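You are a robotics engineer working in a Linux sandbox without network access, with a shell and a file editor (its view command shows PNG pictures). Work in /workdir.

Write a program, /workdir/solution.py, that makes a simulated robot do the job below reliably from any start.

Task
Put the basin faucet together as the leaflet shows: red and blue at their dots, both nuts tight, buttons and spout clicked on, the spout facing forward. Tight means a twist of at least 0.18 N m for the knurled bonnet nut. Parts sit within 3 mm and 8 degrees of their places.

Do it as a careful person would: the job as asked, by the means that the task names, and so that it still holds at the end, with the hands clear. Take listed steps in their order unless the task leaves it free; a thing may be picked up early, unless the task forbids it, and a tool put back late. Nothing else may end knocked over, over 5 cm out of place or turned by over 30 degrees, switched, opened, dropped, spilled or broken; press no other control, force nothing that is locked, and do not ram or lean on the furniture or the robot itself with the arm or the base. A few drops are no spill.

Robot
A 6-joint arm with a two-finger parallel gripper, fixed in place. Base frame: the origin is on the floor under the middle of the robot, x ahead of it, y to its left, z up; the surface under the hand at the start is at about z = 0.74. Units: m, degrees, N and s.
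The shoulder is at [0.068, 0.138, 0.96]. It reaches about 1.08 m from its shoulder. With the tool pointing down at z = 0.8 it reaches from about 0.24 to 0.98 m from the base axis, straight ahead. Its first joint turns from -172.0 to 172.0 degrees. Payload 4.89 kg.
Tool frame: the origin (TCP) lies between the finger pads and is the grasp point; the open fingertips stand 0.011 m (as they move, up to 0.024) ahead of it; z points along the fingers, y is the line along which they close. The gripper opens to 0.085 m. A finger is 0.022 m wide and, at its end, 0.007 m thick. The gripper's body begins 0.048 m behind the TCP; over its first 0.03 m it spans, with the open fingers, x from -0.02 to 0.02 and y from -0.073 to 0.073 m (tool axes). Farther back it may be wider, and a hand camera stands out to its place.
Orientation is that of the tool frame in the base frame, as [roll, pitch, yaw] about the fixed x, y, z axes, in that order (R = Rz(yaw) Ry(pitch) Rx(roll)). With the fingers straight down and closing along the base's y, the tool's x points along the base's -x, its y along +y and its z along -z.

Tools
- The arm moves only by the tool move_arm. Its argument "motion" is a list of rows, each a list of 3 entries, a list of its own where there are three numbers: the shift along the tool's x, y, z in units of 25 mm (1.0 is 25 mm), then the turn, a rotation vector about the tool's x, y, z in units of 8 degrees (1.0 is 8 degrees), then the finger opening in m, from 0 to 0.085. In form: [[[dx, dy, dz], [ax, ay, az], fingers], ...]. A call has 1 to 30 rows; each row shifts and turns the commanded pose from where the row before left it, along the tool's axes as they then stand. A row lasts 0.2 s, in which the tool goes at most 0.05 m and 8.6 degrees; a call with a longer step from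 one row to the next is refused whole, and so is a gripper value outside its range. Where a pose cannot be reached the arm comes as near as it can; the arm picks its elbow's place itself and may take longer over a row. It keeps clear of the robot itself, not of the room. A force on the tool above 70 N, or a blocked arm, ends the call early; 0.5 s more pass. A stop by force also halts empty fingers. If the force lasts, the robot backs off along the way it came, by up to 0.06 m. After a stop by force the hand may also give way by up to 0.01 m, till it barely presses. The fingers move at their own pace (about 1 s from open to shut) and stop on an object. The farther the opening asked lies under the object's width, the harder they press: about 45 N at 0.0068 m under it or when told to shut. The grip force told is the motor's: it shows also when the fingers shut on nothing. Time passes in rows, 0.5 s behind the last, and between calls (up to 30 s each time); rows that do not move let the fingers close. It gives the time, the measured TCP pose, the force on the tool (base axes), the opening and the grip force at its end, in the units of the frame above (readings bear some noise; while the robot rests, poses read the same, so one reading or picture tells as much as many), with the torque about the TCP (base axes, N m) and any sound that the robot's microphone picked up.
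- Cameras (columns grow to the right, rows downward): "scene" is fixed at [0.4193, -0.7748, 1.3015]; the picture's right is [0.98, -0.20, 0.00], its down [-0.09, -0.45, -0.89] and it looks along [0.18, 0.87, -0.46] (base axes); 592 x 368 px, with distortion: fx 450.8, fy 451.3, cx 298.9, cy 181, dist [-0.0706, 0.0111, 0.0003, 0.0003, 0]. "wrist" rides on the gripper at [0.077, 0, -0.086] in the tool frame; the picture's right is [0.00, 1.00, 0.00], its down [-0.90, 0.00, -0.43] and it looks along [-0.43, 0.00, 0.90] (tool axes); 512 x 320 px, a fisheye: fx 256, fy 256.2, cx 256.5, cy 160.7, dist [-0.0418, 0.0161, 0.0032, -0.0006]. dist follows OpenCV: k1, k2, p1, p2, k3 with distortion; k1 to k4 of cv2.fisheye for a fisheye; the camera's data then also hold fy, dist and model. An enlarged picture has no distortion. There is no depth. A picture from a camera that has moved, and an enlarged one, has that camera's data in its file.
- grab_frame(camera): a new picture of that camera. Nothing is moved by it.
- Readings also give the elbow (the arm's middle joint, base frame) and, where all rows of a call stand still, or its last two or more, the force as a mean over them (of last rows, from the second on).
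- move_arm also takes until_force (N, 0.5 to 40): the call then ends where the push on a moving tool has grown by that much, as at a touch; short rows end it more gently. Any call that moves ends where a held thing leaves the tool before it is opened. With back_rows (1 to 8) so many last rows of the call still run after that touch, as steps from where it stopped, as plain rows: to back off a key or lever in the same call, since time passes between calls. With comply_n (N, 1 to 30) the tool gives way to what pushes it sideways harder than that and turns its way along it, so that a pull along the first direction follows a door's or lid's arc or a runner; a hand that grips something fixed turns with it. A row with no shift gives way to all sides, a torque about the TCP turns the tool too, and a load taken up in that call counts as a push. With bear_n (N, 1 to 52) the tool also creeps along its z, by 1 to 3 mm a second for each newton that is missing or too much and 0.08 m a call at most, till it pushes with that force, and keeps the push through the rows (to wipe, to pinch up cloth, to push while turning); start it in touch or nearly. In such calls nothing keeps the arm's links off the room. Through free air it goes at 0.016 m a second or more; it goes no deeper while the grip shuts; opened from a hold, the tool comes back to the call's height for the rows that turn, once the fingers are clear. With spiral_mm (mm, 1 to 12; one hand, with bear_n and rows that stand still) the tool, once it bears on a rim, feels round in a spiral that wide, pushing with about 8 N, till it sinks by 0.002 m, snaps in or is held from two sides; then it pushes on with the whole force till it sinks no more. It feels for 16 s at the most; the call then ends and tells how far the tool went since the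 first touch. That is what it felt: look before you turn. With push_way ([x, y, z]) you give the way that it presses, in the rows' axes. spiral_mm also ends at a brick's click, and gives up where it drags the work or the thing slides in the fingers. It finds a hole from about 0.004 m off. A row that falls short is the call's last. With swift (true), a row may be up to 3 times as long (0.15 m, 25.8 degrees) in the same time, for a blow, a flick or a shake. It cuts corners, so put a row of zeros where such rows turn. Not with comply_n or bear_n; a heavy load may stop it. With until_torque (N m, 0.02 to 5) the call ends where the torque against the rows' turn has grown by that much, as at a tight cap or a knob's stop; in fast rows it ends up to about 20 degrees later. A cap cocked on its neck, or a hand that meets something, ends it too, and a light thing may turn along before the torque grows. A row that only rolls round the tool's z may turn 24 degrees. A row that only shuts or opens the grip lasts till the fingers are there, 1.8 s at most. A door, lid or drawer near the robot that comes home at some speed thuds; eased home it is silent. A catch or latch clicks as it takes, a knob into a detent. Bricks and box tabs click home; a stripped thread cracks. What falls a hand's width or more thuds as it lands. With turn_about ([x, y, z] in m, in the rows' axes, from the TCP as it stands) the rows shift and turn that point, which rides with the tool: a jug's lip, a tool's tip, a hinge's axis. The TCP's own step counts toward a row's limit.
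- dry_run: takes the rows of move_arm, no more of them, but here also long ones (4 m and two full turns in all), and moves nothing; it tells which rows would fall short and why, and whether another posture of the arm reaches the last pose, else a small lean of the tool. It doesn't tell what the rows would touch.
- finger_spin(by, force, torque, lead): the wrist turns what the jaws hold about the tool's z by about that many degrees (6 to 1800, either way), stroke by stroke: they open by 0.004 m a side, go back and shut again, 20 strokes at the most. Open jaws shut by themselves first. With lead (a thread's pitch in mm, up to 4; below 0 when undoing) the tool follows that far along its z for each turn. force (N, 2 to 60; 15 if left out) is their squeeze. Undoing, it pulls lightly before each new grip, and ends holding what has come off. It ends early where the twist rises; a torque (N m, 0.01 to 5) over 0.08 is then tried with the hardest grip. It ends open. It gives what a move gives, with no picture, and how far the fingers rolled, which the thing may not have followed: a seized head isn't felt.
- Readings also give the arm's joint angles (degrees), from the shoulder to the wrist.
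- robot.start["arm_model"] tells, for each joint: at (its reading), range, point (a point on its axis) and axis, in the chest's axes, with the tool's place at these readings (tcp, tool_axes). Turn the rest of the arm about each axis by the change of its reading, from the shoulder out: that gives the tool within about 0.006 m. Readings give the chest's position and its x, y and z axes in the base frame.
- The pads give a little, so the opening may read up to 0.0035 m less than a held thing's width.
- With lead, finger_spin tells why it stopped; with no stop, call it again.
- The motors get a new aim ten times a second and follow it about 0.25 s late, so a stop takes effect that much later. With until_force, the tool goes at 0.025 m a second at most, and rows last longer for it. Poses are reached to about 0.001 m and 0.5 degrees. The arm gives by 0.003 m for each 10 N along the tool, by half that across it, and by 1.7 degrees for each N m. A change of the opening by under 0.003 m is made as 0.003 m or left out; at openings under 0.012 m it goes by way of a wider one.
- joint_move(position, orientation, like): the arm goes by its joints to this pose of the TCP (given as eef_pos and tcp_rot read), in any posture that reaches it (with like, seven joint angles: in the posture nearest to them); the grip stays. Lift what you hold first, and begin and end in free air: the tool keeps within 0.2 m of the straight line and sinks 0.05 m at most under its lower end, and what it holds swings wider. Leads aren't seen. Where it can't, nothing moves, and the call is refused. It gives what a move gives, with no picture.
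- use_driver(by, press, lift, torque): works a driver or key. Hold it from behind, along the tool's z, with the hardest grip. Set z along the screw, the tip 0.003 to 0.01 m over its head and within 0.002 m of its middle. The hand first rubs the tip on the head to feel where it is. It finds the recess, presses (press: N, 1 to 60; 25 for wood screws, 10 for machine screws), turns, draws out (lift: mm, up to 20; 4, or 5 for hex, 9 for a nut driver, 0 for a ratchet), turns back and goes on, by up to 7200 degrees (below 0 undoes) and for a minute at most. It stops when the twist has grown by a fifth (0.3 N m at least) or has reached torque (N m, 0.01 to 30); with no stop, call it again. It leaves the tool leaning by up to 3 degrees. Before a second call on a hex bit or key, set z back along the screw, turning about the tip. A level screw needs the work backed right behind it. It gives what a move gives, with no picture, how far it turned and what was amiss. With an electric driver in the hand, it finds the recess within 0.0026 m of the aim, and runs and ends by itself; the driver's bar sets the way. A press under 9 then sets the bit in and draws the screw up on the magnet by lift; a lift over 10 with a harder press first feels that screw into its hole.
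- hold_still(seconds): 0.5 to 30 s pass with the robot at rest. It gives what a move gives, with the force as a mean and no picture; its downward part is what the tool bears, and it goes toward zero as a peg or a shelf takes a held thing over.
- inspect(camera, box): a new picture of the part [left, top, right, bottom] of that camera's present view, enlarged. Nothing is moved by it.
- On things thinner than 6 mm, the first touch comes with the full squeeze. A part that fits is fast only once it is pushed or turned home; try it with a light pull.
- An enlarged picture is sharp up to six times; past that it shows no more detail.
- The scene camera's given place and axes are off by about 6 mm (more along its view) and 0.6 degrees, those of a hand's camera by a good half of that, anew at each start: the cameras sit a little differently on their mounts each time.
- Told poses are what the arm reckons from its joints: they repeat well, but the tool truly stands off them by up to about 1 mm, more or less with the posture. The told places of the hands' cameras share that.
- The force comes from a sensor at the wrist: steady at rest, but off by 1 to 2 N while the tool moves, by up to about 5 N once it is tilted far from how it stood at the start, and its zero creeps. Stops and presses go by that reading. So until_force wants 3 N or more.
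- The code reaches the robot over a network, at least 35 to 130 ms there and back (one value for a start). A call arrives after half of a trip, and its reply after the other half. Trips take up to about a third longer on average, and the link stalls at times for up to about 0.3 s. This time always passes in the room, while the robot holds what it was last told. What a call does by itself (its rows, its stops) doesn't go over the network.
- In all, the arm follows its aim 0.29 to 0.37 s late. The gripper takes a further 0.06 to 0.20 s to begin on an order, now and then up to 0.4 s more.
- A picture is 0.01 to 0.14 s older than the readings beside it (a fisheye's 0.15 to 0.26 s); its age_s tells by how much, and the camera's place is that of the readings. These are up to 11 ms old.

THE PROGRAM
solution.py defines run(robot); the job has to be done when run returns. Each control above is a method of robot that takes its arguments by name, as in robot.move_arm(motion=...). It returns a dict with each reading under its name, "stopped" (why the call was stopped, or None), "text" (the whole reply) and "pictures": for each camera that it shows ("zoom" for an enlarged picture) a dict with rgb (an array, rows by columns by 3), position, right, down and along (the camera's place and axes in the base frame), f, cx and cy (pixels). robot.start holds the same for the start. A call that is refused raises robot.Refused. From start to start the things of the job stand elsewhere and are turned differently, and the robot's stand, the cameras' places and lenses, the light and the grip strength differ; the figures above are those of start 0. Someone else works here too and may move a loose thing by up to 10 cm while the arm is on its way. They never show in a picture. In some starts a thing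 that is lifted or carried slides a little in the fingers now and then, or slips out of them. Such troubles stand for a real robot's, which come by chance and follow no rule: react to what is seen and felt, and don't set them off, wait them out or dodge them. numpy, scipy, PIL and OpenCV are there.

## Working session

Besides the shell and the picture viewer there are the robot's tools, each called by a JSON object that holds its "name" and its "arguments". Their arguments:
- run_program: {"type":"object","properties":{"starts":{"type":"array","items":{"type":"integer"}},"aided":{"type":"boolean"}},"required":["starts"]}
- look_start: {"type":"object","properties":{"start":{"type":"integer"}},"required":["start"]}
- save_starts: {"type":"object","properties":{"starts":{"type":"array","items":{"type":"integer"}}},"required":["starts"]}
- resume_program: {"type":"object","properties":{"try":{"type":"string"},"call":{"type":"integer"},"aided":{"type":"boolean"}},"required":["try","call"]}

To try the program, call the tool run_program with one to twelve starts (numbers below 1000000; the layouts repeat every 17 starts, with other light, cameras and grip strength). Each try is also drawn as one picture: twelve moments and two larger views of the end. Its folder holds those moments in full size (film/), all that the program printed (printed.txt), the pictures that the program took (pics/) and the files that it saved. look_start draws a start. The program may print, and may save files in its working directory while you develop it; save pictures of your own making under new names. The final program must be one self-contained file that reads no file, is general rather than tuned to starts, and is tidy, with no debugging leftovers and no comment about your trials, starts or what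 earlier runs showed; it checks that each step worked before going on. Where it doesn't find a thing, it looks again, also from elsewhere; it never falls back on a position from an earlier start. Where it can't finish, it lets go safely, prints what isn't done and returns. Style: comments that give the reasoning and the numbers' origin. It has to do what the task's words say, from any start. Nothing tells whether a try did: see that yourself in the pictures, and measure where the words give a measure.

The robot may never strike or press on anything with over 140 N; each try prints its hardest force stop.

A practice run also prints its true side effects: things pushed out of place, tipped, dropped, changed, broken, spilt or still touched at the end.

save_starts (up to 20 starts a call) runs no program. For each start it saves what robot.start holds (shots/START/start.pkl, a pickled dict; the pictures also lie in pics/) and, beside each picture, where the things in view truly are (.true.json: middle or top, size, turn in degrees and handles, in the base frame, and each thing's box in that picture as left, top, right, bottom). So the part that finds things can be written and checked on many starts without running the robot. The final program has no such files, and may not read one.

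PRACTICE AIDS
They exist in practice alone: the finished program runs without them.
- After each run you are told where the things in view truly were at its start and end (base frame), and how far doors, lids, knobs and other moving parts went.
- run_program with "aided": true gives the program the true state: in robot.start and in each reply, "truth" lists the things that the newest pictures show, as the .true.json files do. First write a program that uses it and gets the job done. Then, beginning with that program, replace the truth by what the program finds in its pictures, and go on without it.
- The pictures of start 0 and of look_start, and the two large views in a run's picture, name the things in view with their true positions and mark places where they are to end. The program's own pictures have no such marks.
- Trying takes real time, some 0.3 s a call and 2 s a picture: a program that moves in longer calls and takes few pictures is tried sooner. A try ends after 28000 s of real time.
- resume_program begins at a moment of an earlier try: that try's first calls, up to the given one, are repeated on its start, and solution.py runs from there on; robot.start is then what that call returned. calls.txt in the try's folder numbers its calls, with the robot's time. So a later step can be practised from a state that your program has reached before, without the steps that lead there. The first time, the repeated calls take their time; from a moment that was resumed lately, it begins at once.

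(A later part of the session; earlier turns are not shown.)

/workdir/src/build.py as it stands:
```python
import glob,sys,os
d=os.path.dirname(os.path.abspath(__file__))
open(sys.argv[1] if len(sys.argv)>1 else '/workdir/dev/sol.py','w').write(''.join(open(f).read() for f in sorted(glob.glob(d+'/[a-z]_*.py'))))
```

```bash
cd /workdir; cat src/e_arm.py src/f_world.py
```

```text
# ----------------------------------------------------------------- the arm

DOWN = pose(np.diag([-1.0, 1, -1]))  # the tool's attitude with the fingers straight down
WIDE_OPEN = 0.085


def tool_attitude(yaw, lean=0):
    """With yaw along the arm the camera is on the robot's side; lean tips the fingers toward it."""
    return turn(Z, yaw) @ DOWN @ turn(Y, lean)


def blend(start, end, share):
    """The pose that lies so far along the straight way between two."""
    swivel = untwist(inverse(start) @ end) * [0, 0, 0, share, share, share]
    return shift(share * (end - start)[:3, 3]) @ start @ twist(swivel)


def paced(way, step):
    """Poses along way(0..1), so close that each is one row of move_arm."""
    count = 1
    while True:
        poses = [way(share) for share in np.linspace(0, 1, count + 1)]
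        moves = np.array([untwist(inverse(a) @ b) for a, b in zip(poses, poses[1:])])
        excess = (np.linalg.norm(moves.reshape(-1, 2, 3), axis=2) / [step, np.radians(8)]).max()
        if excess <= 1:
            return poses[1:]
        count = int(count * excess) + 1


class Kinematics:
    """The arm's postures with the elbow up, from the lengths in the robot's own model."""

    def __init__(self, start):
        model = start["arm_model"]
        points, axes, tcp = (np.array(model[key]) for key in ("point", "axis", "tcp"))
        across, ahead = unit(axes[1]), np.array(model["tool_axes"][2])
        self.shoulder = start["chest position"] + points[0]
        self.upper, self.fore = np.linalg.norm(np.cross(np.diff(points[2:5], axis=0), across), axis=1)
        self.hand = (tcp - points[5]) @ ahead
        wrist = tcp - self.hand * ahead
        self.offset, self.neck = (wrist - points[0]) @ across, (points[4] - wrist) @ unit(axes[5])
        # Keep off the stretched elbow and off the wrist's singular posture.
        self.ranges = np.delete(model["range"], 2, axis=0)
        self.ranges[2, 0], self.ranges[4] = 8, (20, 160)

    def solve(self, tool, spare=4):
        """The joint angles, with spare degrees to their stops, and points along forearm and wrist; or None."""
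        x, ahead = tool[:3, 0], tool[:3, 2]
        wrist = tool[:3, 3] - self.hand * ahead - self.shoulder
        if np.hypot(*wrist[:2]) < 2 * self.offset:
            return None
        pan = np.arctan2(wrist[1], wrist[0]) - np.arcsin(self.offset / np.hypot(*wrist[:2]))
        out, across = np.array([[np.cos(pan), np.sin(pan), 0], [-np.sin(pan), np.cos(pan), 0]])
        neck = unit(np.cross(across, ahead))
        knuckle = wrist + self.neck * neck
        reach, height = knuckle @ out, knuckle[2]
        cosine = (reach ** 2 + height ** 2 - self.upper ** 2 - self.fore ** 2) / (2 * self.upper * self.fore)
        if abs(cosine) > 1:
            return None
        bend = np.arccos(cosine)
        lift = np.arctan2(reach, height) - np.arctan2(self.fore * np.sin(bend), self.upper + self.fore * cosine)
        angles = np.degrees([pan, lift, bend, lift + bend - np.arctan2(neck[2], -neck @ out),
                             np.arccos(ahead @ across), np.arctan2(np.cross(neck, x) @ ahead, neck @ x)])
        if (angles - spare < self.ranges[:, 0]).any() or (angles + spare > self.ranges[:, 1]).any():
            return None
        elbow = self.upper * (np.sin(lift) * out + np.cos(lift) * Z)
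        chain = [elbow, knuckle - self.offset * across, knuckle, wrist]
        return angles, self.shoulder + np.vstack([np.linspace(a, b, 6) for a, b in zip(chain, chain[1:])])

    @staticmethod
    def attitude(angles):
        pan, lift, bend, pitch, swivel, roll = angles
        return turn(Z, pan) @ turn(Y, lift + bend - pitch) @ turn(X, 90 - swivel) @ DOWN @ turn(Z, roll)

    def polar(self, point):
        """A point's distance from the first joint's axis, its bearing from there and its height."""
        return np.array([np.hypot(*(point - self.shoulder)[:2]), heading(point - self.shoulder), point[2]])

    def point(self, radius, bearing, height):
        return np.r_[self.shoulder[:2], height] + radius * turn(Z, bearing)[:3, 0]


class Arm:
    """The robot's controls in terms of poses.

    The rows of move_arm add up on a commanded pose that is never told, and the
    tool sticks up to 0.6 mm and 0.3 degrees off it. So that pose, the aim, is
    tracked here and corrected by the readings with a Kalman filter.
    """

    def __init__(self, robot):
        self.robot, self.kinematics = robot, Kinematics(robot.start)
        self.opening = WIDE_OPEN
        self.held = None  # the part in the fingers, as a body in the tool frame
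        self.note(robot.start, resync=True)
        self.fisheye = robot.start["pictures"]["wrist"]
        self.camera = inverse(self.tool) @ camera_pose(self.fisheye)

    def note(self, reply, resync=False):
        self.reply, self.width = reply, reply["grip_width"]
        self.force = np.array(reply["ft_force"])
        self.tool = pose(Rotation.from_euler("xyz", reply["tcp_rot"], degrees=True).as_matrix(), reply["eef_pos"])
        if resync:
            self.aim, self.doubt = self.tool, np.diag(np.repeat([1 * MM, 0.006], 3) ** 2)

    def angles(self):
        return np.delete(self.reply["joint angles"], 2)

    def correct_aim(self, travelled):
        # An error in the aim's turn becomes one of position as the tool travels.
        growth = np.eye(6)
        growth[:3, 3:] = np.cross(travelled, np.eye(3))
        self.doubt = growth @ self.doubt @ growth.T + np.diag(np.repeat([0.1 * MM, 0.0003], 3) ** 2)
        gain = self.doubt @ np.linalg.inv(self.doubt + np.diag(np.repeat([0.5 * MM, 0.004], 3) ** 2))
        change = gain @ np.r_[(self.tool - self.aim)[:3, 3], untwist(self.tool @ inverse(self.aim))[3:]]
        self.aim = pose((twist(change) @ self.aim)[:3, :3], self.aim[:3, 3] + change[:3])
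        self.doubt -= gain @ self.doubt

    def follow(self, poses, steer=True, **options):
        """Go through the poses, one a row. Returns why the robot stopped early, or None."""
        for first in range(0, len(poses), 30):
            stretch = [self.aim, *poses[first:first + 30]]
            moves = [untwist(inverse(a) @ b) for a, b in zip(stretch, stretch[1:])]
            rows = [[(move[:3] / 0.025).tolist(), (np.degrees(move[3:]) / 8).tolist(), float(self.opening)]
                    for move in moves]
            self.aim = stretch[-1]
            reply = self.robot.move_arm(motion=rows, **options)
            self.note(reply, resync=bool(reply["stopped"]) or "bear_n" in options)
            if reply["stopped"]:
                if "left the tool" in reply["stopped"]:
                    raise Setback("the part left the fingers")
                return reply["stopped"]
            if steer and "bear_n" not in options:
                self.correct_aim((stretch[-1] - stretch[0])[:3, 3])
        return None

    def move(self, poses):
        """Go through free air; a stop there is a setback."""
        if stopped := self.follow(poses):
            raise Setback(stopped)

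    def line(self, target, step=0.02):
        self.move(paced(functools.partial(blend, self.aim, target), step))

    def feel(self, target, force):
        """Go straight toward the target till something pushes back so hard. Tells whether it did."""
        way = paced(functools.partial(blend, self.aim, target), 4 * MM)
        return bool(self.follow(way, steer=False, until_force=force))

    def settle_on(self, target):
        """Nudge the aim till the tool itself stands within 0.3 mm over the target's place."""
        self.line(target)
        for _ in range(5):
            miss = (target - self.tool)[:3, 3] * [1, 1, 0]
            if np.linalg.norm(miss) < 0.3 * MM:
                break
            self.follow([shift(0.7 * miss) @ self.aim], steer=False)

    def bear(self, force, **options):
        """Push straight down with that force for two seconds. Tells whether something clicked."""
        self.follow([self.aim] * 10, bear_n=force, push_way=(-self.aim[2, :3]).tolist(), **options)
        return any(word in str(self.reply.get("heard")) for word in ("snap", "click"))

    def unload(self):
        """Back the aim out of what is pressed; the arm gives 3 mm for each 10 N, half that sideways."""
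        self.follow([shift(self.force * [0.15, 0.15, 0.3] * MM) @ self.aim], steer=False)
        self.note(self.reply, resync=True)

    def grip(self, opening):
        self.opening = opening
        self.follow([self.aim], steer=False)

    def picture(self, point=None, size=None):
        """An enlarged picture, size wide at that point; without a point, the widest square one."""
        box = [96, 0, 416, 320]
        if point is not None:
            local = carry(inverse(self.tool @ self.camera), point)
            tilt = np.radians(angle(local, Z))
            bent = tilt * np.polyval([*self.fisheye["dist"][::-1], 1], tilt ** 2)
            middle = [self.fisheye["cx"], self.fisheye["cy"]] + self.fisheye["f"] * bent * unit(local[:2])
            # A box of 64 pixels is enlarged a little past the six times at which it stays sharp.
            half = np.clip(self.fisheye["f"] * size / 2 / np.linalg.norm(local), 32, 160)
            middle = np.clip(middle, half, [512 - half, 320 - half])
            box = np.r_[middle - half, middle + half].astype(int).tolist()
        # Pictures are up to 0.26 s older than the readings, so the arm has to be at rest.
        self.note(self.robot.hold_still(seconds=0.5))
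        return self.robot.inspect(camera="wrist", box=box)["pictures"]["zoom"]


# ------------------------------------------------- what stands where

class Table:
    """A map of the work surface: where it is bare, and how high the clutter behind it may stand."""

    def __init__(self, views, centre):
        self.grid = square(np.r_[centre[:2], TABLE], 0.85)
        seen = np.any([view.paint_at(self.grid) & GREEN for view in views], 0)
        self.bare = cv2.morphologyEx(np.uint8(seen), cv2.MORPH_OPEN, disc(0.02)) > 0
        wide = cv2.findNonZero(cv2.morphologyEx(np.uint8(self.bare), cv2.MORPH_OPEN, disc(0.06)))
        if wide is None:
            raise Setback("no table in sight")
        self.top = cv2.fillConvexPoly(np.uint8(self.bare * 0), cv2.convexHull(wide), 1) > 0
        self.rise = np.zeros(self.bare.shape)

    def at(self, layer, points):
        cells = ((points - self.grid[0, 0])[..., :2] / CELL + 0.5).astype(int).clip(0, len(layer) - 1)
        return layer[cells[..., 1], cells[..., 0]]

    def mark_clutter(self, base, known):
        """What is neither bare, nor known, nor as small as a part is the leaflet, a box or the wall."""
        strange = np.uint8(~self.bare & ~footprint(known, self.grid, 0.025))
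        clutter = cv2.morphologyEx(strange, cv2.MORPH_OPEN, disc(0.07))
        self.top &= cv2.dilate(clutter, disc(0.02)) == 0
        # The leaflet leans back at some 55 degrees and is 0.27 m high, like the tallest of the rest.
        back = base.pose[:3, 1]
        behind = (clutter > 0) & ((self.grid - base.middle()) @ back > 0)
        depth = np.cumprod([self.at(behind, self.grid - way * back) for way in np.arange(0, 0.17, CELL)], 0).sum(0)
        self.rise = np.minimum(depth * CELL * np.tan(np.radians(62)), 0.3)

    def gap(self, points):
        """How high the points stand over the table and the clutter."""
        return points[..., 2] - TABLE - self.at(self.rise, points)


class Room:
    """The things that the arm has to keep clear of, as a cloud of points over the table's map."""

    AMPLE = 0.03  # more room than this isn't told apart

    def __init__(self, kinematics, table, bodies):
        self.kinematics, self.table = kinematics, table
        self.points = np.vstack([body.skin() for body in bodies] + [[0, 0, 0]])
        self.tree = cKDTree(self.points, balanced_tree=False)

    def gap(self, points):
        return (self.table.gap(points) if self.table else points[..., 2] - TABLE).min()

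    def distance(self, body):
        """From a body to the nearest thing."""
        local = carry(inverse(body.pose), self.points)
        low, high = body.shape.corners.min(0) - self.AMPLE, body.shape.corners.max(0) + self.AMPLE
        near = local[((local > low) & (local < high)).all(1)]
        return body.shape.distance(near).min(initial=self.AMPLE)

    def clearance(self, tool, width, spare=4):
        """The least room round hand and forearm at a pose; below 0 where they touch or don't reach."""
        posture = self.kinematics.solve(tool, spare)
        hand = Body(gripper(width), tool)
        corners = carry(tool, hand.shape.corners)
        # The first two solids are the fingers, which may come close to the table.
        if posture is None or self.gap(corners[:16]) < 0.5 * MM:
            return -1
        # Forearm and wrist are under 0.055 m in radius.
        links = min(self.tree.query(posture[1], distance_upper_bound=0.1)[0].min(), self.gap(posture[1])) - 0.055
        least = min(links, self.gap(corners[16:]))
        return least if least < 0 else min(least, self.distance(hand))

    def top_near(self, places):
        """The height of the tallest thing within 0.14 m of these places, to allow for one that was moved."""
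        apart = cKDTree(places[:, :2]).query(self.points[:, :2], distance_upper_bound=0.14)[0]
        return self.points[np.isfinite(apart), 2].max(initial=TABLE)


class World:
    """The things by name, as last seen. Parts that are in the hand or lost have no entry."""

    def __init__(self, kinematics):
        self.kinematics, self.table, self.things, self.mounted = kinematics, None, {}, set()

    def others(self, *names):
        return [body for name, body in self.things.items() if name not in names]

    def room(self, *without):
        return Room(self.kinematics, self.table, self.others(*without))

    def free_spot(self, name):
        """A place with bare table all round, well within reach and not far from that part."""
        table = self.table
        free = table.top & ~footprint(self.others(name), table.grid, 0.01)
        space = cv2.distanceTransform(np.uint8(free), cv2.DIST_L2, 5) * CELL
        reach = np.linalg.norm((table.grid - self.kinematics.shoulder)[..., :2], axis=-1)
        away = np.linalg.norm(table.grid - self.things[name].middle(), axis=-1)
        score = np.minimum(space, 0.12) - np.maximum(abs(reach - 0.62) - 0.12, 0) - 0.04 * away
        return table.grid[np.unravel_index(score.argmax(), score.shape)]
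```

```bash
cd /workdir; cat src/g_scout.py src/h_hands.py
```

```text
def travel(arm, room, target):
    """Rise, swing round the first joint over the things on the way, and come down to the target."""
    kinematics, width = arm.kinematics, round(max(arm.opening, arm.width), 3)
    posture = kinematics.solve(target, 0)
    if posture is None:
        raise Setback("a place is out of reach")
    # Turning as the joints would keeps the wrist off its stops, whichever way round that is.
    first, last = arm.angles(), posture[0]
    ends = np.array([kinematics.polar(arm.aim[:3, 3]), kinematics.polar(target[:3, 3])])

    def swing(ends, share):
        return (shift(kinematics.point(*(ends[0] + share * (ends[1] - ends[0]))))
                @ kinematics.attitude(first + share * (last - first)))

    shares = np.linspace(0, 1, 15)
    direct = np.array([swing(ends, share) for share in shares])
    corners = np.vstack([gripper(width).corners] + ([carry(arm.held.pose, arm.held.shape.corners)] if arm.held else []))
    level = room.top_near(direct[:, :3, 3]) + 0.025 - (direct[:, 2, :3] @ corners.T).min()
    for higher, inward in sorted(itertools.product((0, 0.05, 0.1, 0.18), (0, 0.03, 0.07, 0.12, 0.2)), key=sum):
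        way = functools.partial(swing, np.maximum(ends - [inward, 0, 0], [0, -np.inf, level + higher]))
        if all(room.clearance(way(share), width, spare=0) > 0.012 for share in shares):
            step = 0.025 if arm.held else 0.04
            # The arm lags and cuts corners, so it rests for a row at each.
            return arm.move([*paced(functools.partial(blend, arm.aim, way(0)), step), way(0), *paced(way, step),
                             way(1), *paced(functools.partial(blend, way(1), target), 0.025)])
    raise Setback("no clear way for the arm")


# ------------------------------------------------------------ looking about

class Scout:
    """Takes the camera round and keeps the world's picture of the things up to date."""

    def __init__(self, arm, world):
        self.arm, self.world, self.lens = arm, world, None

    def view(self, point=None, size=None):
        return View(self.arm.picture(point, size), self.lens, self.arm.tool, round(self.arm.width, 3))

    def sweep(self, radius, lean, bearings):
        """Wide pictures from an arc 0.33 m over the table, which is above all that stands on it."""
        self.arm.opening = WIDE_OPEN
        for bearing in bearings:
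            place = self.arm.kinematics.point(radius, bearing, TABLE + 0.33)
            travel(self.arm, self.world.room(), shift(place) @ tool_attitude(bearing, lean))
            yield self.arm.picture(), self.arm.tool

    def survey(self, radius, lean, bearings):
        shots = list(self.sweep(radius, lean, bearings))
        self.lens = self.lens or Lens(table_colour([picture for picture, _ in shots]))
        return [View(picture, self.lens, tool, WIDE_OPEN) for picture, tool in shots]

    def survey_far(self):
        """The back of the table, from those places of an outer arc that lie over it."""
        kinematics, table = self.arm.kinematics, self.world.table
        bearings = kinematics.polar(self.world.things["base"].middle())[1] + np.arange(54, -55, -18)
        return self.survey(0.72, -12, [bearing for bearing in bearings
                                       if table.at(table.top, kinematics.point(0.72, bearing, TABLE))])

    def look_round(self, point, size, count, hidden_by=()):
        """Close-ups of a point from directions as different as the arm and the room allow."""
        arm, room = self.arm, self.world.room()
        arm.opening, options = WIDE_OPEN, []
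        for yaw, lean in itertools.product(range(0, 360, 15), range(-20, 61, 10)):
            attitude = tool_attitude(yaw, lean)
            sight = (attitude @ arm.camera)[:3, 2]
            # The hand stays above the standing spout, the tallest of the things that may not be known yet.
            for distance in (0.3, 0.36):
                tool = shift(point - carry(attitude @ arm.camera, distance * Z)) @ attitude
                if carry(tool, gripper(WIDE_OPEN).corners)[:, 2].min() > TABLE + 0.145:
                    if (room.clearance(tool, WIDE_OPEN) > 0.025
                            and first_hit(hidden_by, point - distance * sight, sight[None], 4 * MM)[0] > distance):
                        options.append((tool, sight, arm.kinematics.solve(tool)[0][5]))
                    break
        if not options:
            raise Setback("no place to look from")
        # Views 45 degrees apart place a point well enough; past that, the least turning of the wrist decides.
        roll = arm.angles()[5]
        chosen = [min(options, key=lambda o: angle(o[1], -Z) + 0.1 * abs(o[2] - roll))]
        while len(chosen) < min(count, len(options)):
            chosen.append(max(options, key=lambda o: min(45 if count < 4 else 90, *(angle(o[1], c[1]) for c in chosen))
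                              - 0.05 * abs(o[2] - roll)))
        views = []
        for tool, _, _ in sorted(chosen, key=lambda o: o[2] * np.sign(-roll)):
            travel(arm, room, tool)
            views.append(self.view(point, size))
        return views

    def find_base(self):
        """Find the base and, on it, how the camera sits on the hand. Returns the wide views taken."""
        # The scene camera is set up to look at the work, so the search starts where its axis meets the table.
        scene = camera_pose(self.arm.robot.start["pictures"]["scene"])
        focus = scene[:3, 3] + scene[:3, 2] * (TABLE - scene[2, 3]) / scene[2, 2]
        bearing, views = self.arm.kinematics.polar(focus)[1], []
        for radius, offsets in ((0.48, np.arange(-54, 55, 18)), (0.6, np.arange(63, -64, -18))):
            views += self.survey(radius, 0, bearing + offsets)
            table = Table(views, focus)
            score, base = base_guess(views, table)
            if score < LIKELY:
                continue
            table.mark_clutter(base, [base])
            self.world.table, self.world.things["base"] = table, base
            close = self.look_round(base.middle(), 0.28, 7)
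            for reach in (8 * MM, 4 * MM, 2 * MM):
                base = fit(close + best_views(views, base.middle()), base, [], ON_TABLE, reach, calibrate=True)
            if quality(close, base, []) > LIKELY:
                self.world.things["base"] = base
                return views
        raise Setback("the faucet's base is not to be seen")

    def open_up(self):
        """Find the base, map the table and take stock of the kit."""
        views = self.find_base()
        views += self.survey_far()
        world = self.world
        world.table = Table(views, world.things["base"].middle())
        self.search(views, "rest")
        world.table.mark_clutter(world.things["base"], world.others())
        for name in KIT:
            self.search(views, name, fallen=False)

    def search(self, views, name, around=None, fallen=True):
        """Seek a thing in these views, on what the other things leave unexplained."""
        world, table = self.world, self.world.table
        world.things.pop(name, None)
        others, part, rest = world.others(), KIT.get(name), world.things.get("rest")
        if name == "rest":
            score, body = find_rest(views, table, others)
        elif part is SPOUT:
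            around = (rest or world.things["base"]).middle() if around is None else around
            score, body = find_spout(views, table, around, others)
        else:
            free = table.top & ~footprint(others, table.grid, 0.002)
            spots = patches(views, table.grid + min(1.5 * part.middle[2], 0.02 if fallen else 0.04) * Z,
                            part.mark, part.size, free, 4)
            score, body = find_part(views, part, spots, others, fallen)
            if part is ROD and rest:
                in_holder = Body(ROD, rest.pose @ shift(np.r_[HOLDER, 12] * MM))
                score, body = max((score, body), (max(quality(views, in_holder, others), LIKELY), in_holder),
                                  key=lambda result: result[0])
        # Wide views show small parts poorly, so a faint likeness is noted; a close look will judge it.
        if score > 0.7 * LIKELY:
            world.things[name] = body

    def confirm(self, name):
        """Look closely at a part where it is thought to be, and place it exactly. Tells whether it is there."""
        world = self.world
        body, others = world.things[name], world.others(name)
        part, middle = body.shape, body.middle()
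        if part is SPOUT:
            views = self.look_round(middle, 0.24, 6)
            found = refit(views, [body], others, 6 * MM)
            if found[0] < SURE:
                found = max(found, find_spout(views, world.table, middle, others), key=lambda result: result[0])
        else:
            views = self.look_round(middle, 2 * part.radius + 0.04, 2, others if part is not ROD else ())
            turned = [body.at(body.pose @ yaw) for yaw in yaws(part.period or 1, 15)]
            found = refit(views, turned, others, 4 * MM)
            if found[0] < SURE:
                found = max(found, find_part(views, part, [middle], others, True), key=lambda result: result[0])
        if found[0] > LIKELY:
            world.things[name] = found[1]
        return found[0] > LIKELY

    def locate(self, name, last_seen):
        """Make sure where a part is: first where it was, then round about there, then all over the table."""
        world = self.world
        if name in world.things and self.confirm(name):
            return
        for attempt in range(3):
            if attempt == 1:
                bearing = self.arm.kinematics.polar(world.things["base"].middle())[1]
                views = self.survey(0.48, 0, bearing + np.arange(-54, 55, 18)) + self.survey_far()
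            else:
                views = self.look_round(np.r_[last_seen[:2], TABLE + 0.02], 0.36, 5)
            self.take_stock(views, name, last_seen)
            if name in world.things and self.confirm(name):
                return
        world.things.pop(name, None)
        raise Setback("it is nowhere to be seen")

    def take_stock(self, views, wanted, last_seen):
        """Seek the wanted part afresh, and each loose thing that these views no longer show at its place."""
        world = self.world
        world.things.pop(wanted, None)
        gone = [name for name, body in world.things.items()
                if name != "base" and name not in world.mounted and len(best_views(views, body.middle())) > 2
                and refit(best_views(views, body.middle()), [body], world.others(name))[0] < 0.7 * LIKELY]
        places = {name: world.things.pop(name).middle() for name in gone} | {wanted: last_seen}
        for name in ("rest", *KIT):
            if name in places:
                self.search(views, name, places[name])


# ------------------------------------------------------------ handling parts

# pose is the tool's in the part's frame; opening is the fingers' on their way to it.
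Grip = namedtuple("Grip", "pose width opening cost working")
APPROACH = 0.05  # the hand comes to a grip, and leaves it, along the fingers for so far


def openings(width):
    """The fingers pass 9 mm from a part; where that is too wide, 4 mm."""
    return [(round(width + 0.018, 3), 0), (round(width + 0.008, 3), 0.4)]


def working_grips(part):
    hold = part.holds[0]
    height = shift((part.fingertips + fingertip(hold.width)) * Z)
    return [Grip(height @ tool_attitude(spin), hold.width, opening, cost, True)
            for opening, cost in openings(hold.width) for spin in range(0, 360, hold.step)]


def other_grips(part, places):
    """Grips from any side in which the hand comes from above, and clears the table, at all these places."""
    grips = []
    offsets = np.array(list(itertools.product((0, -6, 6), (3, 5, 8, 12, 16)))) * MM
    for hold in part.holds:
        way = hold.end - hold.start
        line = hold.start + spaced(0, 1, MM / np.linalg.norm(way))[:, None] * way
        closed, tip = gripper(round(hold.width, 3)), fingertip(hold.width)
        # A point of the hold's line comes to lie on the pad: so far aside, and so far from the fingertips.
        on_pad = np.tile(np.c_[offsets[:, 0], 0 * offsets[:, 0], tip - offsets[:, 1]], (5, 1))
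        on_line = np.repeat(line[(spaced(0, len(line), len(line) / 4.5)).astype(int)], len(offsets), axis=0)
        for spin, pitch in itertools.product(range(0, 360, hold.step), np.arange(-180, 180, 7.5)):
            axes = axes_along(unit(way)) @ tool_attitude(spin, pitch)[:3, :3]
            tilts = np.array([angle(place[:3, :3] @ axes[:, 2], -Z) for place in places])
            slants = np.array([abs(place[2, :3] @ axes[:, 1]) for place in places])
            if tilts.max() > 62 or slants.max() > 0.55:
                continue
            origins = on_line - on_pad @ axes.T
            local = (line - origins[:, None]) @ axes
            # Contact counts in full where it lies 4 mm or more inside the pad's edges.
            inside = np.minimum(0.011 - abs(local[..., 0]), 0.015 - abs(tip - 0.015 - local[..., 2]))
            contact = np.clip(inside / (4 * MM), 0, 1).sum(1)
            fingers = origins[:, None] + closed.corners[:16] @ axes.T
            lowest = np.min([carry(place, fingers)[..., 2].min(1) for place in places], 0) - TABLE
            lever = np.linalg.norm(on_line - part.middle, axis=1)
            costs = 6 / (contact + 0.1) + 8 * lever + ((tilts / 55) ** 2).sum() + 2 * slants.sum()
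            costs[(lowest < np.maximum(1.2 * MM, 0.012 * slants.max())) | (contact < 3)] = np.inf
            for index in np.argsort(costs)[:4]:
                place = pose(axes, origins[index])
                if costs[index] < np.inf and Body(closed, place).distance(part.skin[::5]).min() > -1.2 * MM:
                    grips += [Grip(place, hold.width, opening, costs[index] + cost, False)
                              for opening, cost in openings(hold.width)]
                    break
    return sorted(grips, key=lambda grip: grip.cost)


def access(room, tool, grip):
    """What it costs to come to a grip or to leave it: the less room, the more; inf if there is none."""
    if room.kinematics.solve(tool) is None:
        return np.inf
    cost = 0
    for place, width in ((tool, round(grip.width, 3)), (tool, grip.opening),
                         (tool @ shift(-APPROACH / 2 * Z), grip.opening), (tool @ shift(-APPROACH * Z), grip.opening),
                         (shift(APPROACH * Z) @ tool, round(grip.width, 3))):
        clearance = room.clearance(place, width)
        if clearance < 2 * MM:
            return np.inf
        cost += 0.5 * (1 - clearance / room.AMPLE) ** 4
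    return cost


Plan = namedtuple("Plan", "cost grip goal")


class Hands:
    """Takes parts up, sees how they lie in the fingers, and puts them down."""

    def __init__(self, arm, world, scout):
        self.arm, self.world, self.scout = arm, world, scout

    def plan(self, name, grips, goals):
        """The best way to take a part and to bring it to one of the goals (pose and cost), or None."""
        body, room, solve = self.world.things[name], self.world.room(name), self.arm.kinematics.solve
        best = Plan(np.inf, None, None)
        for grip in grips:
            if grip.cost >= best.cost:
                break
            tool = body.pose @ grip.pose
            cost = grip.cost + access(room, tool, grip)
            if cost >= best.cost:
                continue
            roll = solve(tool)[0][5]
            cost += abs(roll - self.arm.angles()[5]) / 900
            reachable = [(cost + extra + abs(posture[0][5] - roll) / 900, index)
                         for index, (goal, extra) in enumerate(goals) if (posture := solve(goal @ grip.pose))]
            for so_far, index in sorted(reachable)[:8]:
                goal = goals[index][0]
                if so_far < best.cost and (total := so_far + access(room, goal @ grip.pose, grip)) < best.cost:
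                    best = Plan(total, grip, goal)
        return best if best.grip else None

    def close_on(self, name, grip):
        """Go to a part, check that it is still there, and close the fingers on it."""
        arm, world = self.arm, self.world
        body = world.things[name]
        tool = body.pose @ grip.pose
        arm.opening = grip.opening
        travel(arm, world.room(), tool @ shift(-APPROACH * Z))
        view = self.scout.view(body.middle(), 2 * body.shape.radius + 0.02)
        score, seen = best_fit([view], [body], world.others(name), freedom((3, 3, 0), (0, 0, 0)), 3 * MM)
        if score < 0.8 * LIKELY or np.linalg.norm(seen.middle() - body.middle()) > 4 * MM:
            raise Setback("it is no longer where it was seen")
        if arm.feel(tool, 7):
            raise Setback("the fingers met something on their way")
        # 7 mm under a rigid part's width gives the full squeeze; the soft seal gives way by as much.
        arm.grip(max(grip.width - 7 * MM, 0))
        if body.shape is not SEAL and not -4 * MM < arm.width - grip.width < 2.5 * MM:
            raise Setback("the fingers did not close on it")
        # The fingers centre the part between them; the other ways it lies as the tool came to stand.
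        arm.held = body.at(shift((inverse(arm.tool) @ tool)[:3, 3] * [1, 0, 1]) @ inverse(grip.pose))
        del world.things[name]

    def lift(self, straight):
        """Raise the held part; unless straight, at the slant that best frees it from what it leans on."""
        arm, room, way = self.arm, self.world.room(), Z
        if not straight:
            ways = [Z] + [unit(Z + slant * out) for slant in (0.4, 1) for out in circle(1, 1)]
            width = round(arm.width, 3)

            def freeness(way):
                tools = [shift(way * far) @ arm.tool for far in np.linspace(0.01, APPROACH, 5)]
                return 0.02 * way[2] + sum(min(room.distance(arm.held.at(tool @ arm.held.pose)),
                                               room.clearance(tool, width), 8 * MM) for tool in tools)
            way = max(ways, key=freeness)
        if arm.feel(shift(APPROACH * way) @ arm.aim, 14):
            raise Setback("it is caught on something")

    def check_held(self):
        """See how the part lies in the fingers: it may have slid or swung between the pads."""
        arm, others = self.arm, self.world.others()
        part = arm.held.shape
        view = self.scout.view(carry(arm.tool, arm.held.middle()), 2 * part.radius + 0.025)
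        body, axes = arm.held.at(arm.tool @ arm.held.pose), arm.tool[:3, :3]
        found = best_fit([view], [body], others, freedom((1.5, 0.2, 0.5), (0.2, 1.5, 0.2), axes), 2.5 * MM)
        arm.held = body.at(inverse(arm.tool) @ found[1].pose)
        return found[0]

    def held_pose(self):
        return self.arm.tool @ self.arm.held.pose

    def over(self, goal, height):
        """The tool's pose that has the held part so high over a goal."""
        return shift(height * Z) @ goal @ inverse(self.arm.held.pose)

    def let_go(self, name, opening):
        arm = self.arm
        self.world.things[name], arm.held = arm.held.at(self.held_pose()), None
        arm.grip(opening)
        self.withdraw()

    def withdraw(self):
        self.arm.feel(self.arm.aim @ shift(-APPROACH * Z), 12)

    def put_down(self, name, goal, opening):
        """Set the held part on the table, by feel."""
        travel(self.arm, self.world.room(), self.over(goal, 0.03))
        self.check_held()
        self.arm.line(self.over(goal, 0.012))
        self.arm.feel(self.over(goal, -6 * MM), 4)
        self.let_go(name, opening)
        self.world.things[name] = self.world.things[name].at(goal)

    def set_aside(self, name):
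        """Move a part that is too far, hemmed in or the wrong way up to a free spot, and right it."""
        body, spot = self.world.things[name], self.world.free_spot(name)
        part = body.shape
        # The hand tilts by 60 degrees at most, so what is upside down is first laid on its side.
        lying = [turn(X, side) @ turn(Z, spin) for side in (90, -90) for spin in ((0,) if part is SPOUT else (0, 45, 90))]
        for attitudes in ([lying] if part in (SPOUT, ROD) else [[np.eye(4)], lying]):
            plans = []
            for attitude in attitudes:
                place = resting(part, attitude, spot).pose
                goals = [(shift(spot) @ yaw @ shift(-spot) @ place, 0) for yaw in yaws(360, 30)]
                plans.append(self.plan(name, other_grips(part, [body.pose, place]), goals))
            if plan := min(filter(None, plans), key=lambda plan: plan.cost, default=None):
                self.close_on(name, plan.grip)
                self.lift(straight=False)
                return self.put_down(name, plan.goal, plan.grip.opening)
        raise Setback("there is no way to take hold of it")
```

```bash
cd /workdir; cat src/i_job.py dev/tail.py dev/mk.sh
```

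```text
# ------------------------------------------------------------------ the job

# Heights of a part's foot over the table, in mm: clear of all that stands at its seat, just
# over the narrowest place on its way down, safely past that place, and home.
Heights = namedtuple("Heights", "clear narrow entered home")
Step = namedtuple("Step", "name place heights finish")


class Assembly:
    """The leaflet's steps: each is tried till a look at the result bears it out."""

    def __init__(self, robot):
        self.arm = Arm(robot)
        self.world = World(self.arm.kinematics)
        self.scout = Scout(self.arm, self.world)
        self.hands = Hands(self.arm, self.world, self.scout)

    def steps(self):
        base = self.world.things["base"]
        views = self.scout.look_round(carry(base.pose, np.r_[0, DOTS[0][1], 21] * MM), 0.26, 1)
        dots = [square(carry(base.pose, np.r_[dot, 21] * MM), 3 * MM, MM) for dot in DOTS]
        redness = [paint_share(views, dot, RED).mean() - paint_share(views, dot, BLUE).mean() for dot in dots]
        if redness[0] * redness[1] > -0.05:
            raise Setback("the red and the blue dot are not to be seen")
        valves = dict(zip(("hot", "cold"), SOCKETS if redness[0] > 0 else SOCKETS[::-1]))
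        layers = (("cartridge", Heights(66, 57, 52.5, 34), self.push_home),
                  ("nut", Heights(104, 62, 52.5, 45), self.screw_down),
                  ("cover", Heights(104, 64, 33, 30), self.rest),
                  ("handle", Heights(104, 89, 76, 73.4), self.rest),
                  ("button", Heights(106, 98, 96.5, 90), self.click_on))
        return [*(Step(f"{side} {kind}", socket, heights, finish)
                  for kind, heights, finish in layers for side, socket in valves.items()),
                Step("seal", POST, Heights(72, 63, 62, 35), self.push_over),
                Step("spout", POST, Heights(72, 63, 52, 42.3), self.swing_and_click),
                Step("lift rod", GUIDE, Heights(66, 56, 42, 32), self.rest)]

    def seat(self, step):
        """The part's pose at home. The spout's x, and so its nozzle, points to the base's front."""
        return self.world.things["base"].pose @ shift(np.r_[step.place, step.heights.home] * MM) @ turn(Z, -90)

    def seats(self, step):
        """The poses at which the part may be put on, each with a cost."""
        part = KIT[step.name]
        if part is SPOUT:
            # It swivels till it clicks, so it may go on askew if the camera needs the room beside a valve.
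            return [(self.seat(step) @ turn(Z, yaw), abs(yaw) / 300) for yaw in range(-50, 51, 10)]
        return [(self.seat(step) @ yaw, 0) for yaw in yaws(360, part.period or 30)]

    def height(self, place):
        return (place[2, 3] - TABLE) / MM

    def is_on(self, step, body):
        """Whether a body has been put on its seat, home or not."""
        return (np.linalg.norm((body.pose - self.seat(step))[:2, 3]) < 5 * MM and body.pose[2, 2] > 0.9
                and self.height(body.pose) < step.heights.entered + 3)

    def bring(self, step):
        """Take the part, wherever it lies, and put it on its seat. Returns the plan by which it is held."""
        name, part, hands = step.name, KIT[step.name], self.hands
        last_seen = self.last_seen
        for _ in range(4):
            last_seen = self.world.things[name].middle() if name in self.world.things else last_seen
            self.scout.locate(name, last_seen)
            body = self.world.things[name]
            if self.is_on(step, body):
                return self.regrip(step)
            plan = upright(body) and hands.plan(name, working_grips(part), self.seats(step))
            if not plan and part in (SPOUT, ROD):
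                plan = hands.plan(name, other_grips(part, [body.pose, self.seat(step)]), self.seats(step))
            if plan:
                hands.close_on(name, plan.grip)
                hands.lift(straight=plan.grip.working and part is not SPOUT)
                self.put_on(step, plan.goal)
                return plan
            hands.set_aside(name)
        raise Setback("it could not be brought into a good grip")

    def put_on(self, step, goal):
        arm, hands, heights = self.arm, self.hands, step.heights

        def tool_at(height):
            return hands.over(goal, (height - heights.home) * MM)

        travel(arm, self.world.room(), tool_at(heights.clear))
        hands.check_held()
        arm.line(tool_at(heights.clear))
        if arm.feel(tool_at(heights.narrow), 4):
            raise Setback("it met something over its seat")
        arm.settle_on(tool_at(heights.narrow))
        if KIT[step.name] is SEAL:
            return
        arm.feel(shift((heights.home - 2 - heights.narrow) * MM * Z) @ arm.aim, 4)
        if self.height(hands.held_pose()) > heights.entered:
            arm.bear(10, spiral_mm=3)
            arm.unload()
            arm.feel(shift((heights.home - 2 - self.height(hands.held_pose())) * MM * Z) @ arm.aim, 4)
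        if self.height(hands.held_pose()) > heights.entered:
            raise Setback("it does not go on")

    def regrip(self, step):
        """Take a part that is on its seat in the working grip."""
        body = self.world.things[step.name]
        plan = self.hands.plan(step.name, working_grips(body.shape), [(body.pose, 0)])
        if not plan:
            raise Setback("there is no room to take hold of it")
        self.hands.close_on(step.name, plan.grip)
        return plan

    def press(self, step, forces, clicks):
        """Bear down ever harder till the part clicks or, if it makes no sound, is home."""
        for force in forces:
            clicked = self.arm.bear(force)
            if clicked or (not clicks and self.height(self.hands.held_pose()) < step.heights.home + 1.5):
                break
        self.arm.bear(force)
        self.arm.unload()
        return clicked

    # The ways to finish a step. Each begins with the part on its seat and in the fingers.

    def rest(self, step, plan):
        self.hands.let_go(step.name, plan.grip.opening)

    def push_home(self, step, plan):
        self.press(step, (38, 38, 46, 52), clicks=False)
        self.rest(step, plan)

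    def click_on(self, step, plan):
        clicked = self.press(step, (24, 24, 36, 46, 52), clicks=True)
        self.rest(step, plan)
        if not clicked:
            print(f"No click from the {step.name}.")

    def screw_down(self, step, plan):
        # 0.25 N m leaves a good margin over the 0.18 asked for; the thread's pitch is 1.75 mm.
        arm = self.arm
        for _ in range(3):
            arm.note(arm.robot.finger_spin(by=1080, force=15, torque=0.25, lead=1.75), resync=True)
            if arm.reply["stopped"]:
                break
        tight = "torque" in str(arm.reply["stopped"])
        arm.opening, arm.held = arm.width, None
        self.world.things[step.name] = Body(NUT, self.seat(step))
        self.hands.withdraw()
        if not tight:
            raise Setback("it does not get tight")

    def push_over(self, step, plan):
        """A squeezed seal's hole is too narrow for the post: ease it on, then push it down from above."""
        arm, post_top = self.arm, 60
        arm.feel(shift((post_top - self.height(self.hands.held_pose())) * MM * Z) @ arm.aim, 3)
        arm.held = None
        self.world.things[step.name] = Body(SEAL, self.seat(step))
        arm.grip(0.0275)
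        arm.grip(0.034)
        arm.line(shift(0.02 * Z) @ arm.aim)
        # The fingertips straddle the post, 18 mm thick, and come down on the ring.
        arm.grip(0.021)
        ring_top = step.heights.home + 8

        def tool_at(height):
            return pose(plan.goal[:3, :3] @ plan.grip.pose[:3, :3],
                        np.r_[plan.goal[:2, 3], TABLE + height * MM + fingertip(0.021)])

        arm.settle_on(tool_at(post_top + 16))
        arm.feel(tool_at(ring_top), 5)
        for force in (20, 20, 30, 40, 50):
            arm.bear(force)
            if (arm.tool - tool_at(ring_top))[2, 3] < 1.5 * MM:
                break
        arm.unload()
        arm.grip(0.034)
        self.hands.withdraw()

    def swing_and_click(self, step, plan):
        arm, hands = self.arm, self.hands
        if not plan.grip.working:
            hands.let_go(step.name, plan.grip.opening)
            if not self.scout.confirm(step.name) or not self.is_on(step, self.world.things[step.name]):
                raise Setback("it did not stay on its post")
            plan = self.regrip(step)
        arm.feel(hands.over(self.seat(step), hands.held_pose()[2, 3] - self.seat(step)[2, 3]), 15)
        clicked = self.press(step, (30, 42, 52, 52), clicks=True)
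        self.rest(step, plan)
        if not clicked:
            print(f"No click from the {step.name}.")

    def check(self, step):
        """Look whether the part sits: 2 mm and 5 degrees keep a margin to what the task allows."""
        world, seat = self.world, self.seat(step)
        body, others = world.things[step.name], world.others(step.name)
        part = body.shape
        views = self.scout.look_round(carry(seat, part.middle), 2 * part.radius + 0.03, 3 if part is SPOUT else 2)
        skew = (heading(body.pose[:3, 0]) - heading(seat[:3, 0])) // (part.period or 1) * (part.period or 1)
        guesses = [body, *(body.at(seat @ turn(Z, skew + more)) for more in {0, part.period})]
        score, body = best_fit(views, guesses, others, freedom((1, 1, 3), (3, 3, 10)), 3 * MM)
        world.things[step.name] = body
        self.verdict = score, untwist(inverse(seat) @ body.pose)
        off = np.linalg.norm((body.pose - seat)[:3, 3])
        skew = (heading(body.pose[:3, 0]) - heading(seat[:3, 0]) + part.period / 2) % (part.period or 1) - part.period / 2
        if score < 0.7 * LIKELY or off > 2.5 * MM or angle(body.pose[:3, 2], Z) > 6 or abs(skew) > 6:
            raise Setback("it does not sit right")

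    def recover(self, name):
        """Get the hand empty and clear; a part that is still in it goes back to the table."""
        arm = self.arm
        self.last_seen = arm.tool[:3, 3]
        if arm.held and arm.width > arm.opening + 2 * MM:
            arm.unload()
            self.hands.lift(straight=True)
            place = self.hands.held_pose()
            self.world.things[name] = arm.held.at(place)
            spot = self.world.free_spot(name)
            goal = resting(arm.held.shape, pose(place[:3, :3]), self.world.things.pop(name).middle() * 0 + spot).pose
            self.hands.put_down(name, goal, round(arm.width + 0.012, 3))
        else:
            arm.held = None
            arm.grip(min(arm.width + 0.01, WIDE_OPEN))
            self.hands.withdraw()

    def mount(self, step):
        self.last_seen = self.world.things["base"].middle()
        for _ in range(5):
            try:
                step.finish(step, self.bring(step))
                self.check(step)
                self.world.mounted.add(step.name)
                return print(f"The {step.name} is on.")
            except Setback as setback:
                print(f"The {step.name}: {setback}.")
                self.recover(step.name)
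        raise Setback(f"the {step.name} could not be put on")

    def work(self):
        self.scout.open_up()
        for step in self.steps():
            self.mount(step)


def run(robot):
    assembly = Assembly(robot)
    try:
        assembly.work()
    except (Setback, robot.Refused) as trouble:
        print(f"Stopped: {trouble}. Not done:", ", ".join(name for name in KIT if name not in assembly.world.mounted))


# ---- development tail
import pickle, time, traceback, os
np.set_printoptions(precision=2, suppress=True, linewidth=200)
_LOG, _TRUTH, _CTX, _JOB, _CALLS = [], {}, [], [], [0]
_NAMES = {id(v): k.split()[-1] for k, v in KIT.items()} | {id(BASE): 'base', id(REST): 'rest'}
def _fmt(x):
    if isinstance(x, Body):
        s = f"<{_NAMES.get(id(x.shape))} {(x.middle()-[0,0,TABLE])*1e3} up{x.pose[2,2]:.2f} yaw{heading(x.pose[:3,0]):.0f}"
        T = [t for n, L in _TRUTH.items() for t in L if {'cartridge':'cartridge','rod':'rod','rest':'rest','spout':'faucet spout'}.get(_NAMES.get(id(x.shape)), _NAMES.get(id(x.shape), '?')) in n]
        if T: s += f" err{min(((x.middle()-t['centre'])*1e3 for t in T), key=np.linalg.norm).round(1)}"
        return s + ">"
    if isinstance(x, Plan): return f"Plan({x.cost:.2f} w{x.grip.opening} {'work' if x.grip.working else 'other'} {untwist(x.grip.pose)[:3]*1e3} z{x.grip.pose[:3,2]})"
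    if isinstance(x, Step): return x.name
    if isinstance(x, (float, np.floating)): return f"{x:.3g}"
    if isinstance(x, tuple) and len(x) == 2: return f"({_fmt(x[0])},{_fmt(x[1])})"
    if isinstance(x, (str, bool, int, np.bool_)): return str(x)
    return ''
def _trace(owner, name, after=None, quiet=False):
    f = getattr(owner, name) if owner else globals()[name]
    def g(*a, **k):
        _CTX.append(name + ':' + ','.join(filter(None, map(_fmt, a)))[:40]); t0 = time.process_time(); n0 = len(_LOG)
        try: r = f(*a, **k)
        finally: label = _CTX.pop()
        arm = _JOB[0].arm
        if not quiet: print(f"{arm.reply['time_s']:6.1f} #{_CALLS[0]} p{len(_LOG)} {' '*len(_CTX)}{label} -> {_fmt(r)} {after(_JOB[0], *a) if after else ''}", flush=True)
        return r
    setattr(owner, name, g) if owner else globals().__setitem__(name, g)
def _state(j, *a):
    arm = j.arm; s = f"F{arm.force} w{arm.width} {arm.reply['stopped'] or ''} {arm.reply.get('heard') or ''}"[:150]
    if arm.held and 'base' in j.world.things: s = f"held@{carry(inverse(j.world.things['base'].pose), (arm.tool @ arm.held.pose)[:3,3])*1e3} " + s
    else: s = f"tip {(arm.tool[2,3]-TABLE-fingertip(arm.width))*1e3:.1f} " + s
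    return s
def _held(j, *a):
    h = j.arm.held
    return f"{untwist(h.pose)[:3]*1e3} axis{h.pose[:3,2]*57.3} {_fmt(h.at(j.arm.tool @ h.pose))}"
_trace(Scout, 'find_base', lambda j, *a: f"{untwist(j.world.things['base'].pose)[[0,1,5]]*[1e3,1e3,57.3]} mount {untwist(j.scout.lens.mount)*1e3}")
_trace(Scout, 'search', lambda j, s, v, n, *a: _fmt(j.world.things.get(n)))
_trace(Scout, 'confirm', lambda j, s, n: _fmt(j.world.things.get(n)))
_trace(Hands, 'plan'); _trace(Hands, 'close_on', _held); _trace(Hands, 'check_held', _held); _trace(Hands, 'set_aside'); _trace(Hands, 'let_go', quiet=True)
_trace(Arm, 'feel', _state); _trace(Arm, 'bear', _state); _trace(Arm, 'settle_on', _state); _trace(Arm, 'unload', _state)
for _n in ('refit', 'find_spout', 'base_guess'): _trace(None, _n, quiet=_n == 'refit')
_bf = best_fit
def best_fit(*a, **k):
    r = _bf(*a, **k)
    c = [x.split(':')[0] for x in _CTX]
    if c and (c[-1] in ('close_on', 'check') or c[-2:] == ['confirm', 'refit']): print('            fit', c[-1], _fmt(r))
    return r
_trace(Assembly, 'check', lambda j, *a: f"{j.verdict[0]:.2f} {j.verdict[1]*[1e3,1e3,1e3,57.3,57.3,57.3]}" if hasattr(j, 'verdict') else '')
_trace(Assembly, 'screw_down', _state); _trace(Assembly, 'recover', _state)
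_pic = Arm.picture
def _picture(self, *a):
    z = _pic(self, *a); j = _JOB[0]
    _LOG.append(dict(z, rgb=cv2.imencode('.png', z['rgb'])[1], tool=self.tool, w=round(self.width, 3), ctx=list(_CTX), truth={k: list(v) for k, v in _TRUTH.items()}, t=self.reply['time_s'],
                     things={k: b.pose for k, b in j.world.things.items()}, held=self.held and self.held.pose, lens=j.scout.lens and (j.scout.lens.mount, j.scout.lens.green)))
    return z
Arm.picture = _picture
class _Robot:
    def __init__(s, r): s.r, s.start, s.Refused = r, r.start, r.Refused
    def __getattr__(s, n):
        def call(**k):
            r = getattr(s.r, n)(**k); _CALLS[0] += 1
            new = {}
            for t in r.get('truth') or []: new.setdefault(t['name'], []).append(t)
            if n == 'inspect':
                for k_, L in new.items():
                    old = [o for o in _TRUTH.get(k_, []) if all(np.linalg.norm(np.subtract(o['centre'], t['centre'])) > 0.03 for t in L)]
                    _TRUTH[k_] = L + old[:3]
            if n == 'finger_spin': print('            spin', r['eef_pos'], r.get('fingers rolled'), r['stopped'], r.get('heard'))
            elif r.get('heard') or (r.get('stopped') and 'as much as was asked' not in r['stopped']): print('            !!', n, r.get('heard'), r['stopped'])
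            return r
        return call
_mount = Assembly.mount
def _mount2(self, step):
    w = self.world
    pickle.dump(dict(things={k: b.pose for k, b in w.things.items()}, mounted=set(w.mounted), table=w.table.__dict__, lens=(self.scout.lens.mount, self.scout.lens.green), start=self.arm.robot.start, call=_CALLS[0]),
                open(f"state_{step.name.replace(' ', '_')}.pkl", 'wb'))
    print(f"==== {step.name} #{_CALLS[0]} cpu {time.process_time():.0f}")
    return _mount(self, step)
Assembly.mount = _mount2
_init = Assembly.__init__
def _init2(self, robot): _JOB.append(self); _init(self, robot)
Assembly.__init__ = _init2
def _shape(n): return {'base': BASE, 'rest': REST}.get(n) or KIT[n]
def _load(j, S):
    w = j.world; w.things = {k: Body(_shape(k), p) for k, p in S['things'].items()}; w.mounted = S['mounted']
    w.table = Table.__new__(Table); w.table.__dict__ = S['table']; j.scout.lens = Lens(S['lens'][1]); j.scout.lens.mount = S['lens'][0]
_run = run
def run(robot):
    r = _Robot(robot)
    try:
        if 'arm_model' in robot.start and not _HOOK: _run(r)
        else:
            S = pickle.load(open(_STATE, 'rb')) if 'arm_model' not in robot.start else None
            j = Assembly.__new__(Assembly)
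            if S:
                now = r.start; r.start = S['start']; j.__init__(r); j.arm.note(now, resync=True); j.arm.opening = j.arm.width; _load(j, S); _CALLS[0] = S['call']
            else: j.__init__(r); j.scout.open_up()
            if _HOOK: _HOOK(j)
            else:
                for step in j.steps():
                    if step.name not in j.world.mounted: j.mount(step)
    except Exception: traceback.print_exc(); print(traceback.format_exc()[-900:])
    pickle.dump(_LOG, open('log.pkl', 'wb'))
    print(f"END mounted {len(_JOB[0].world.mounted)} t {_JOB[0].arm.reply['time_s']} calls {_CALLS[0]} pics {len(_LOG)} cpu {time.process_time():.0f}")
_HOOK = _STATE = None
#!/bin/bash
# mk.sh [extra.py] : dev build with tail
cd /workdir; python3 src/build.py; cat dev/sol.py dev/tail.py $1 > solution.py; python3 -m py_compile solution.py && python3 -m pyflakes dev/sol.py 2>/dev/null; wc -l dev/sol.py
```

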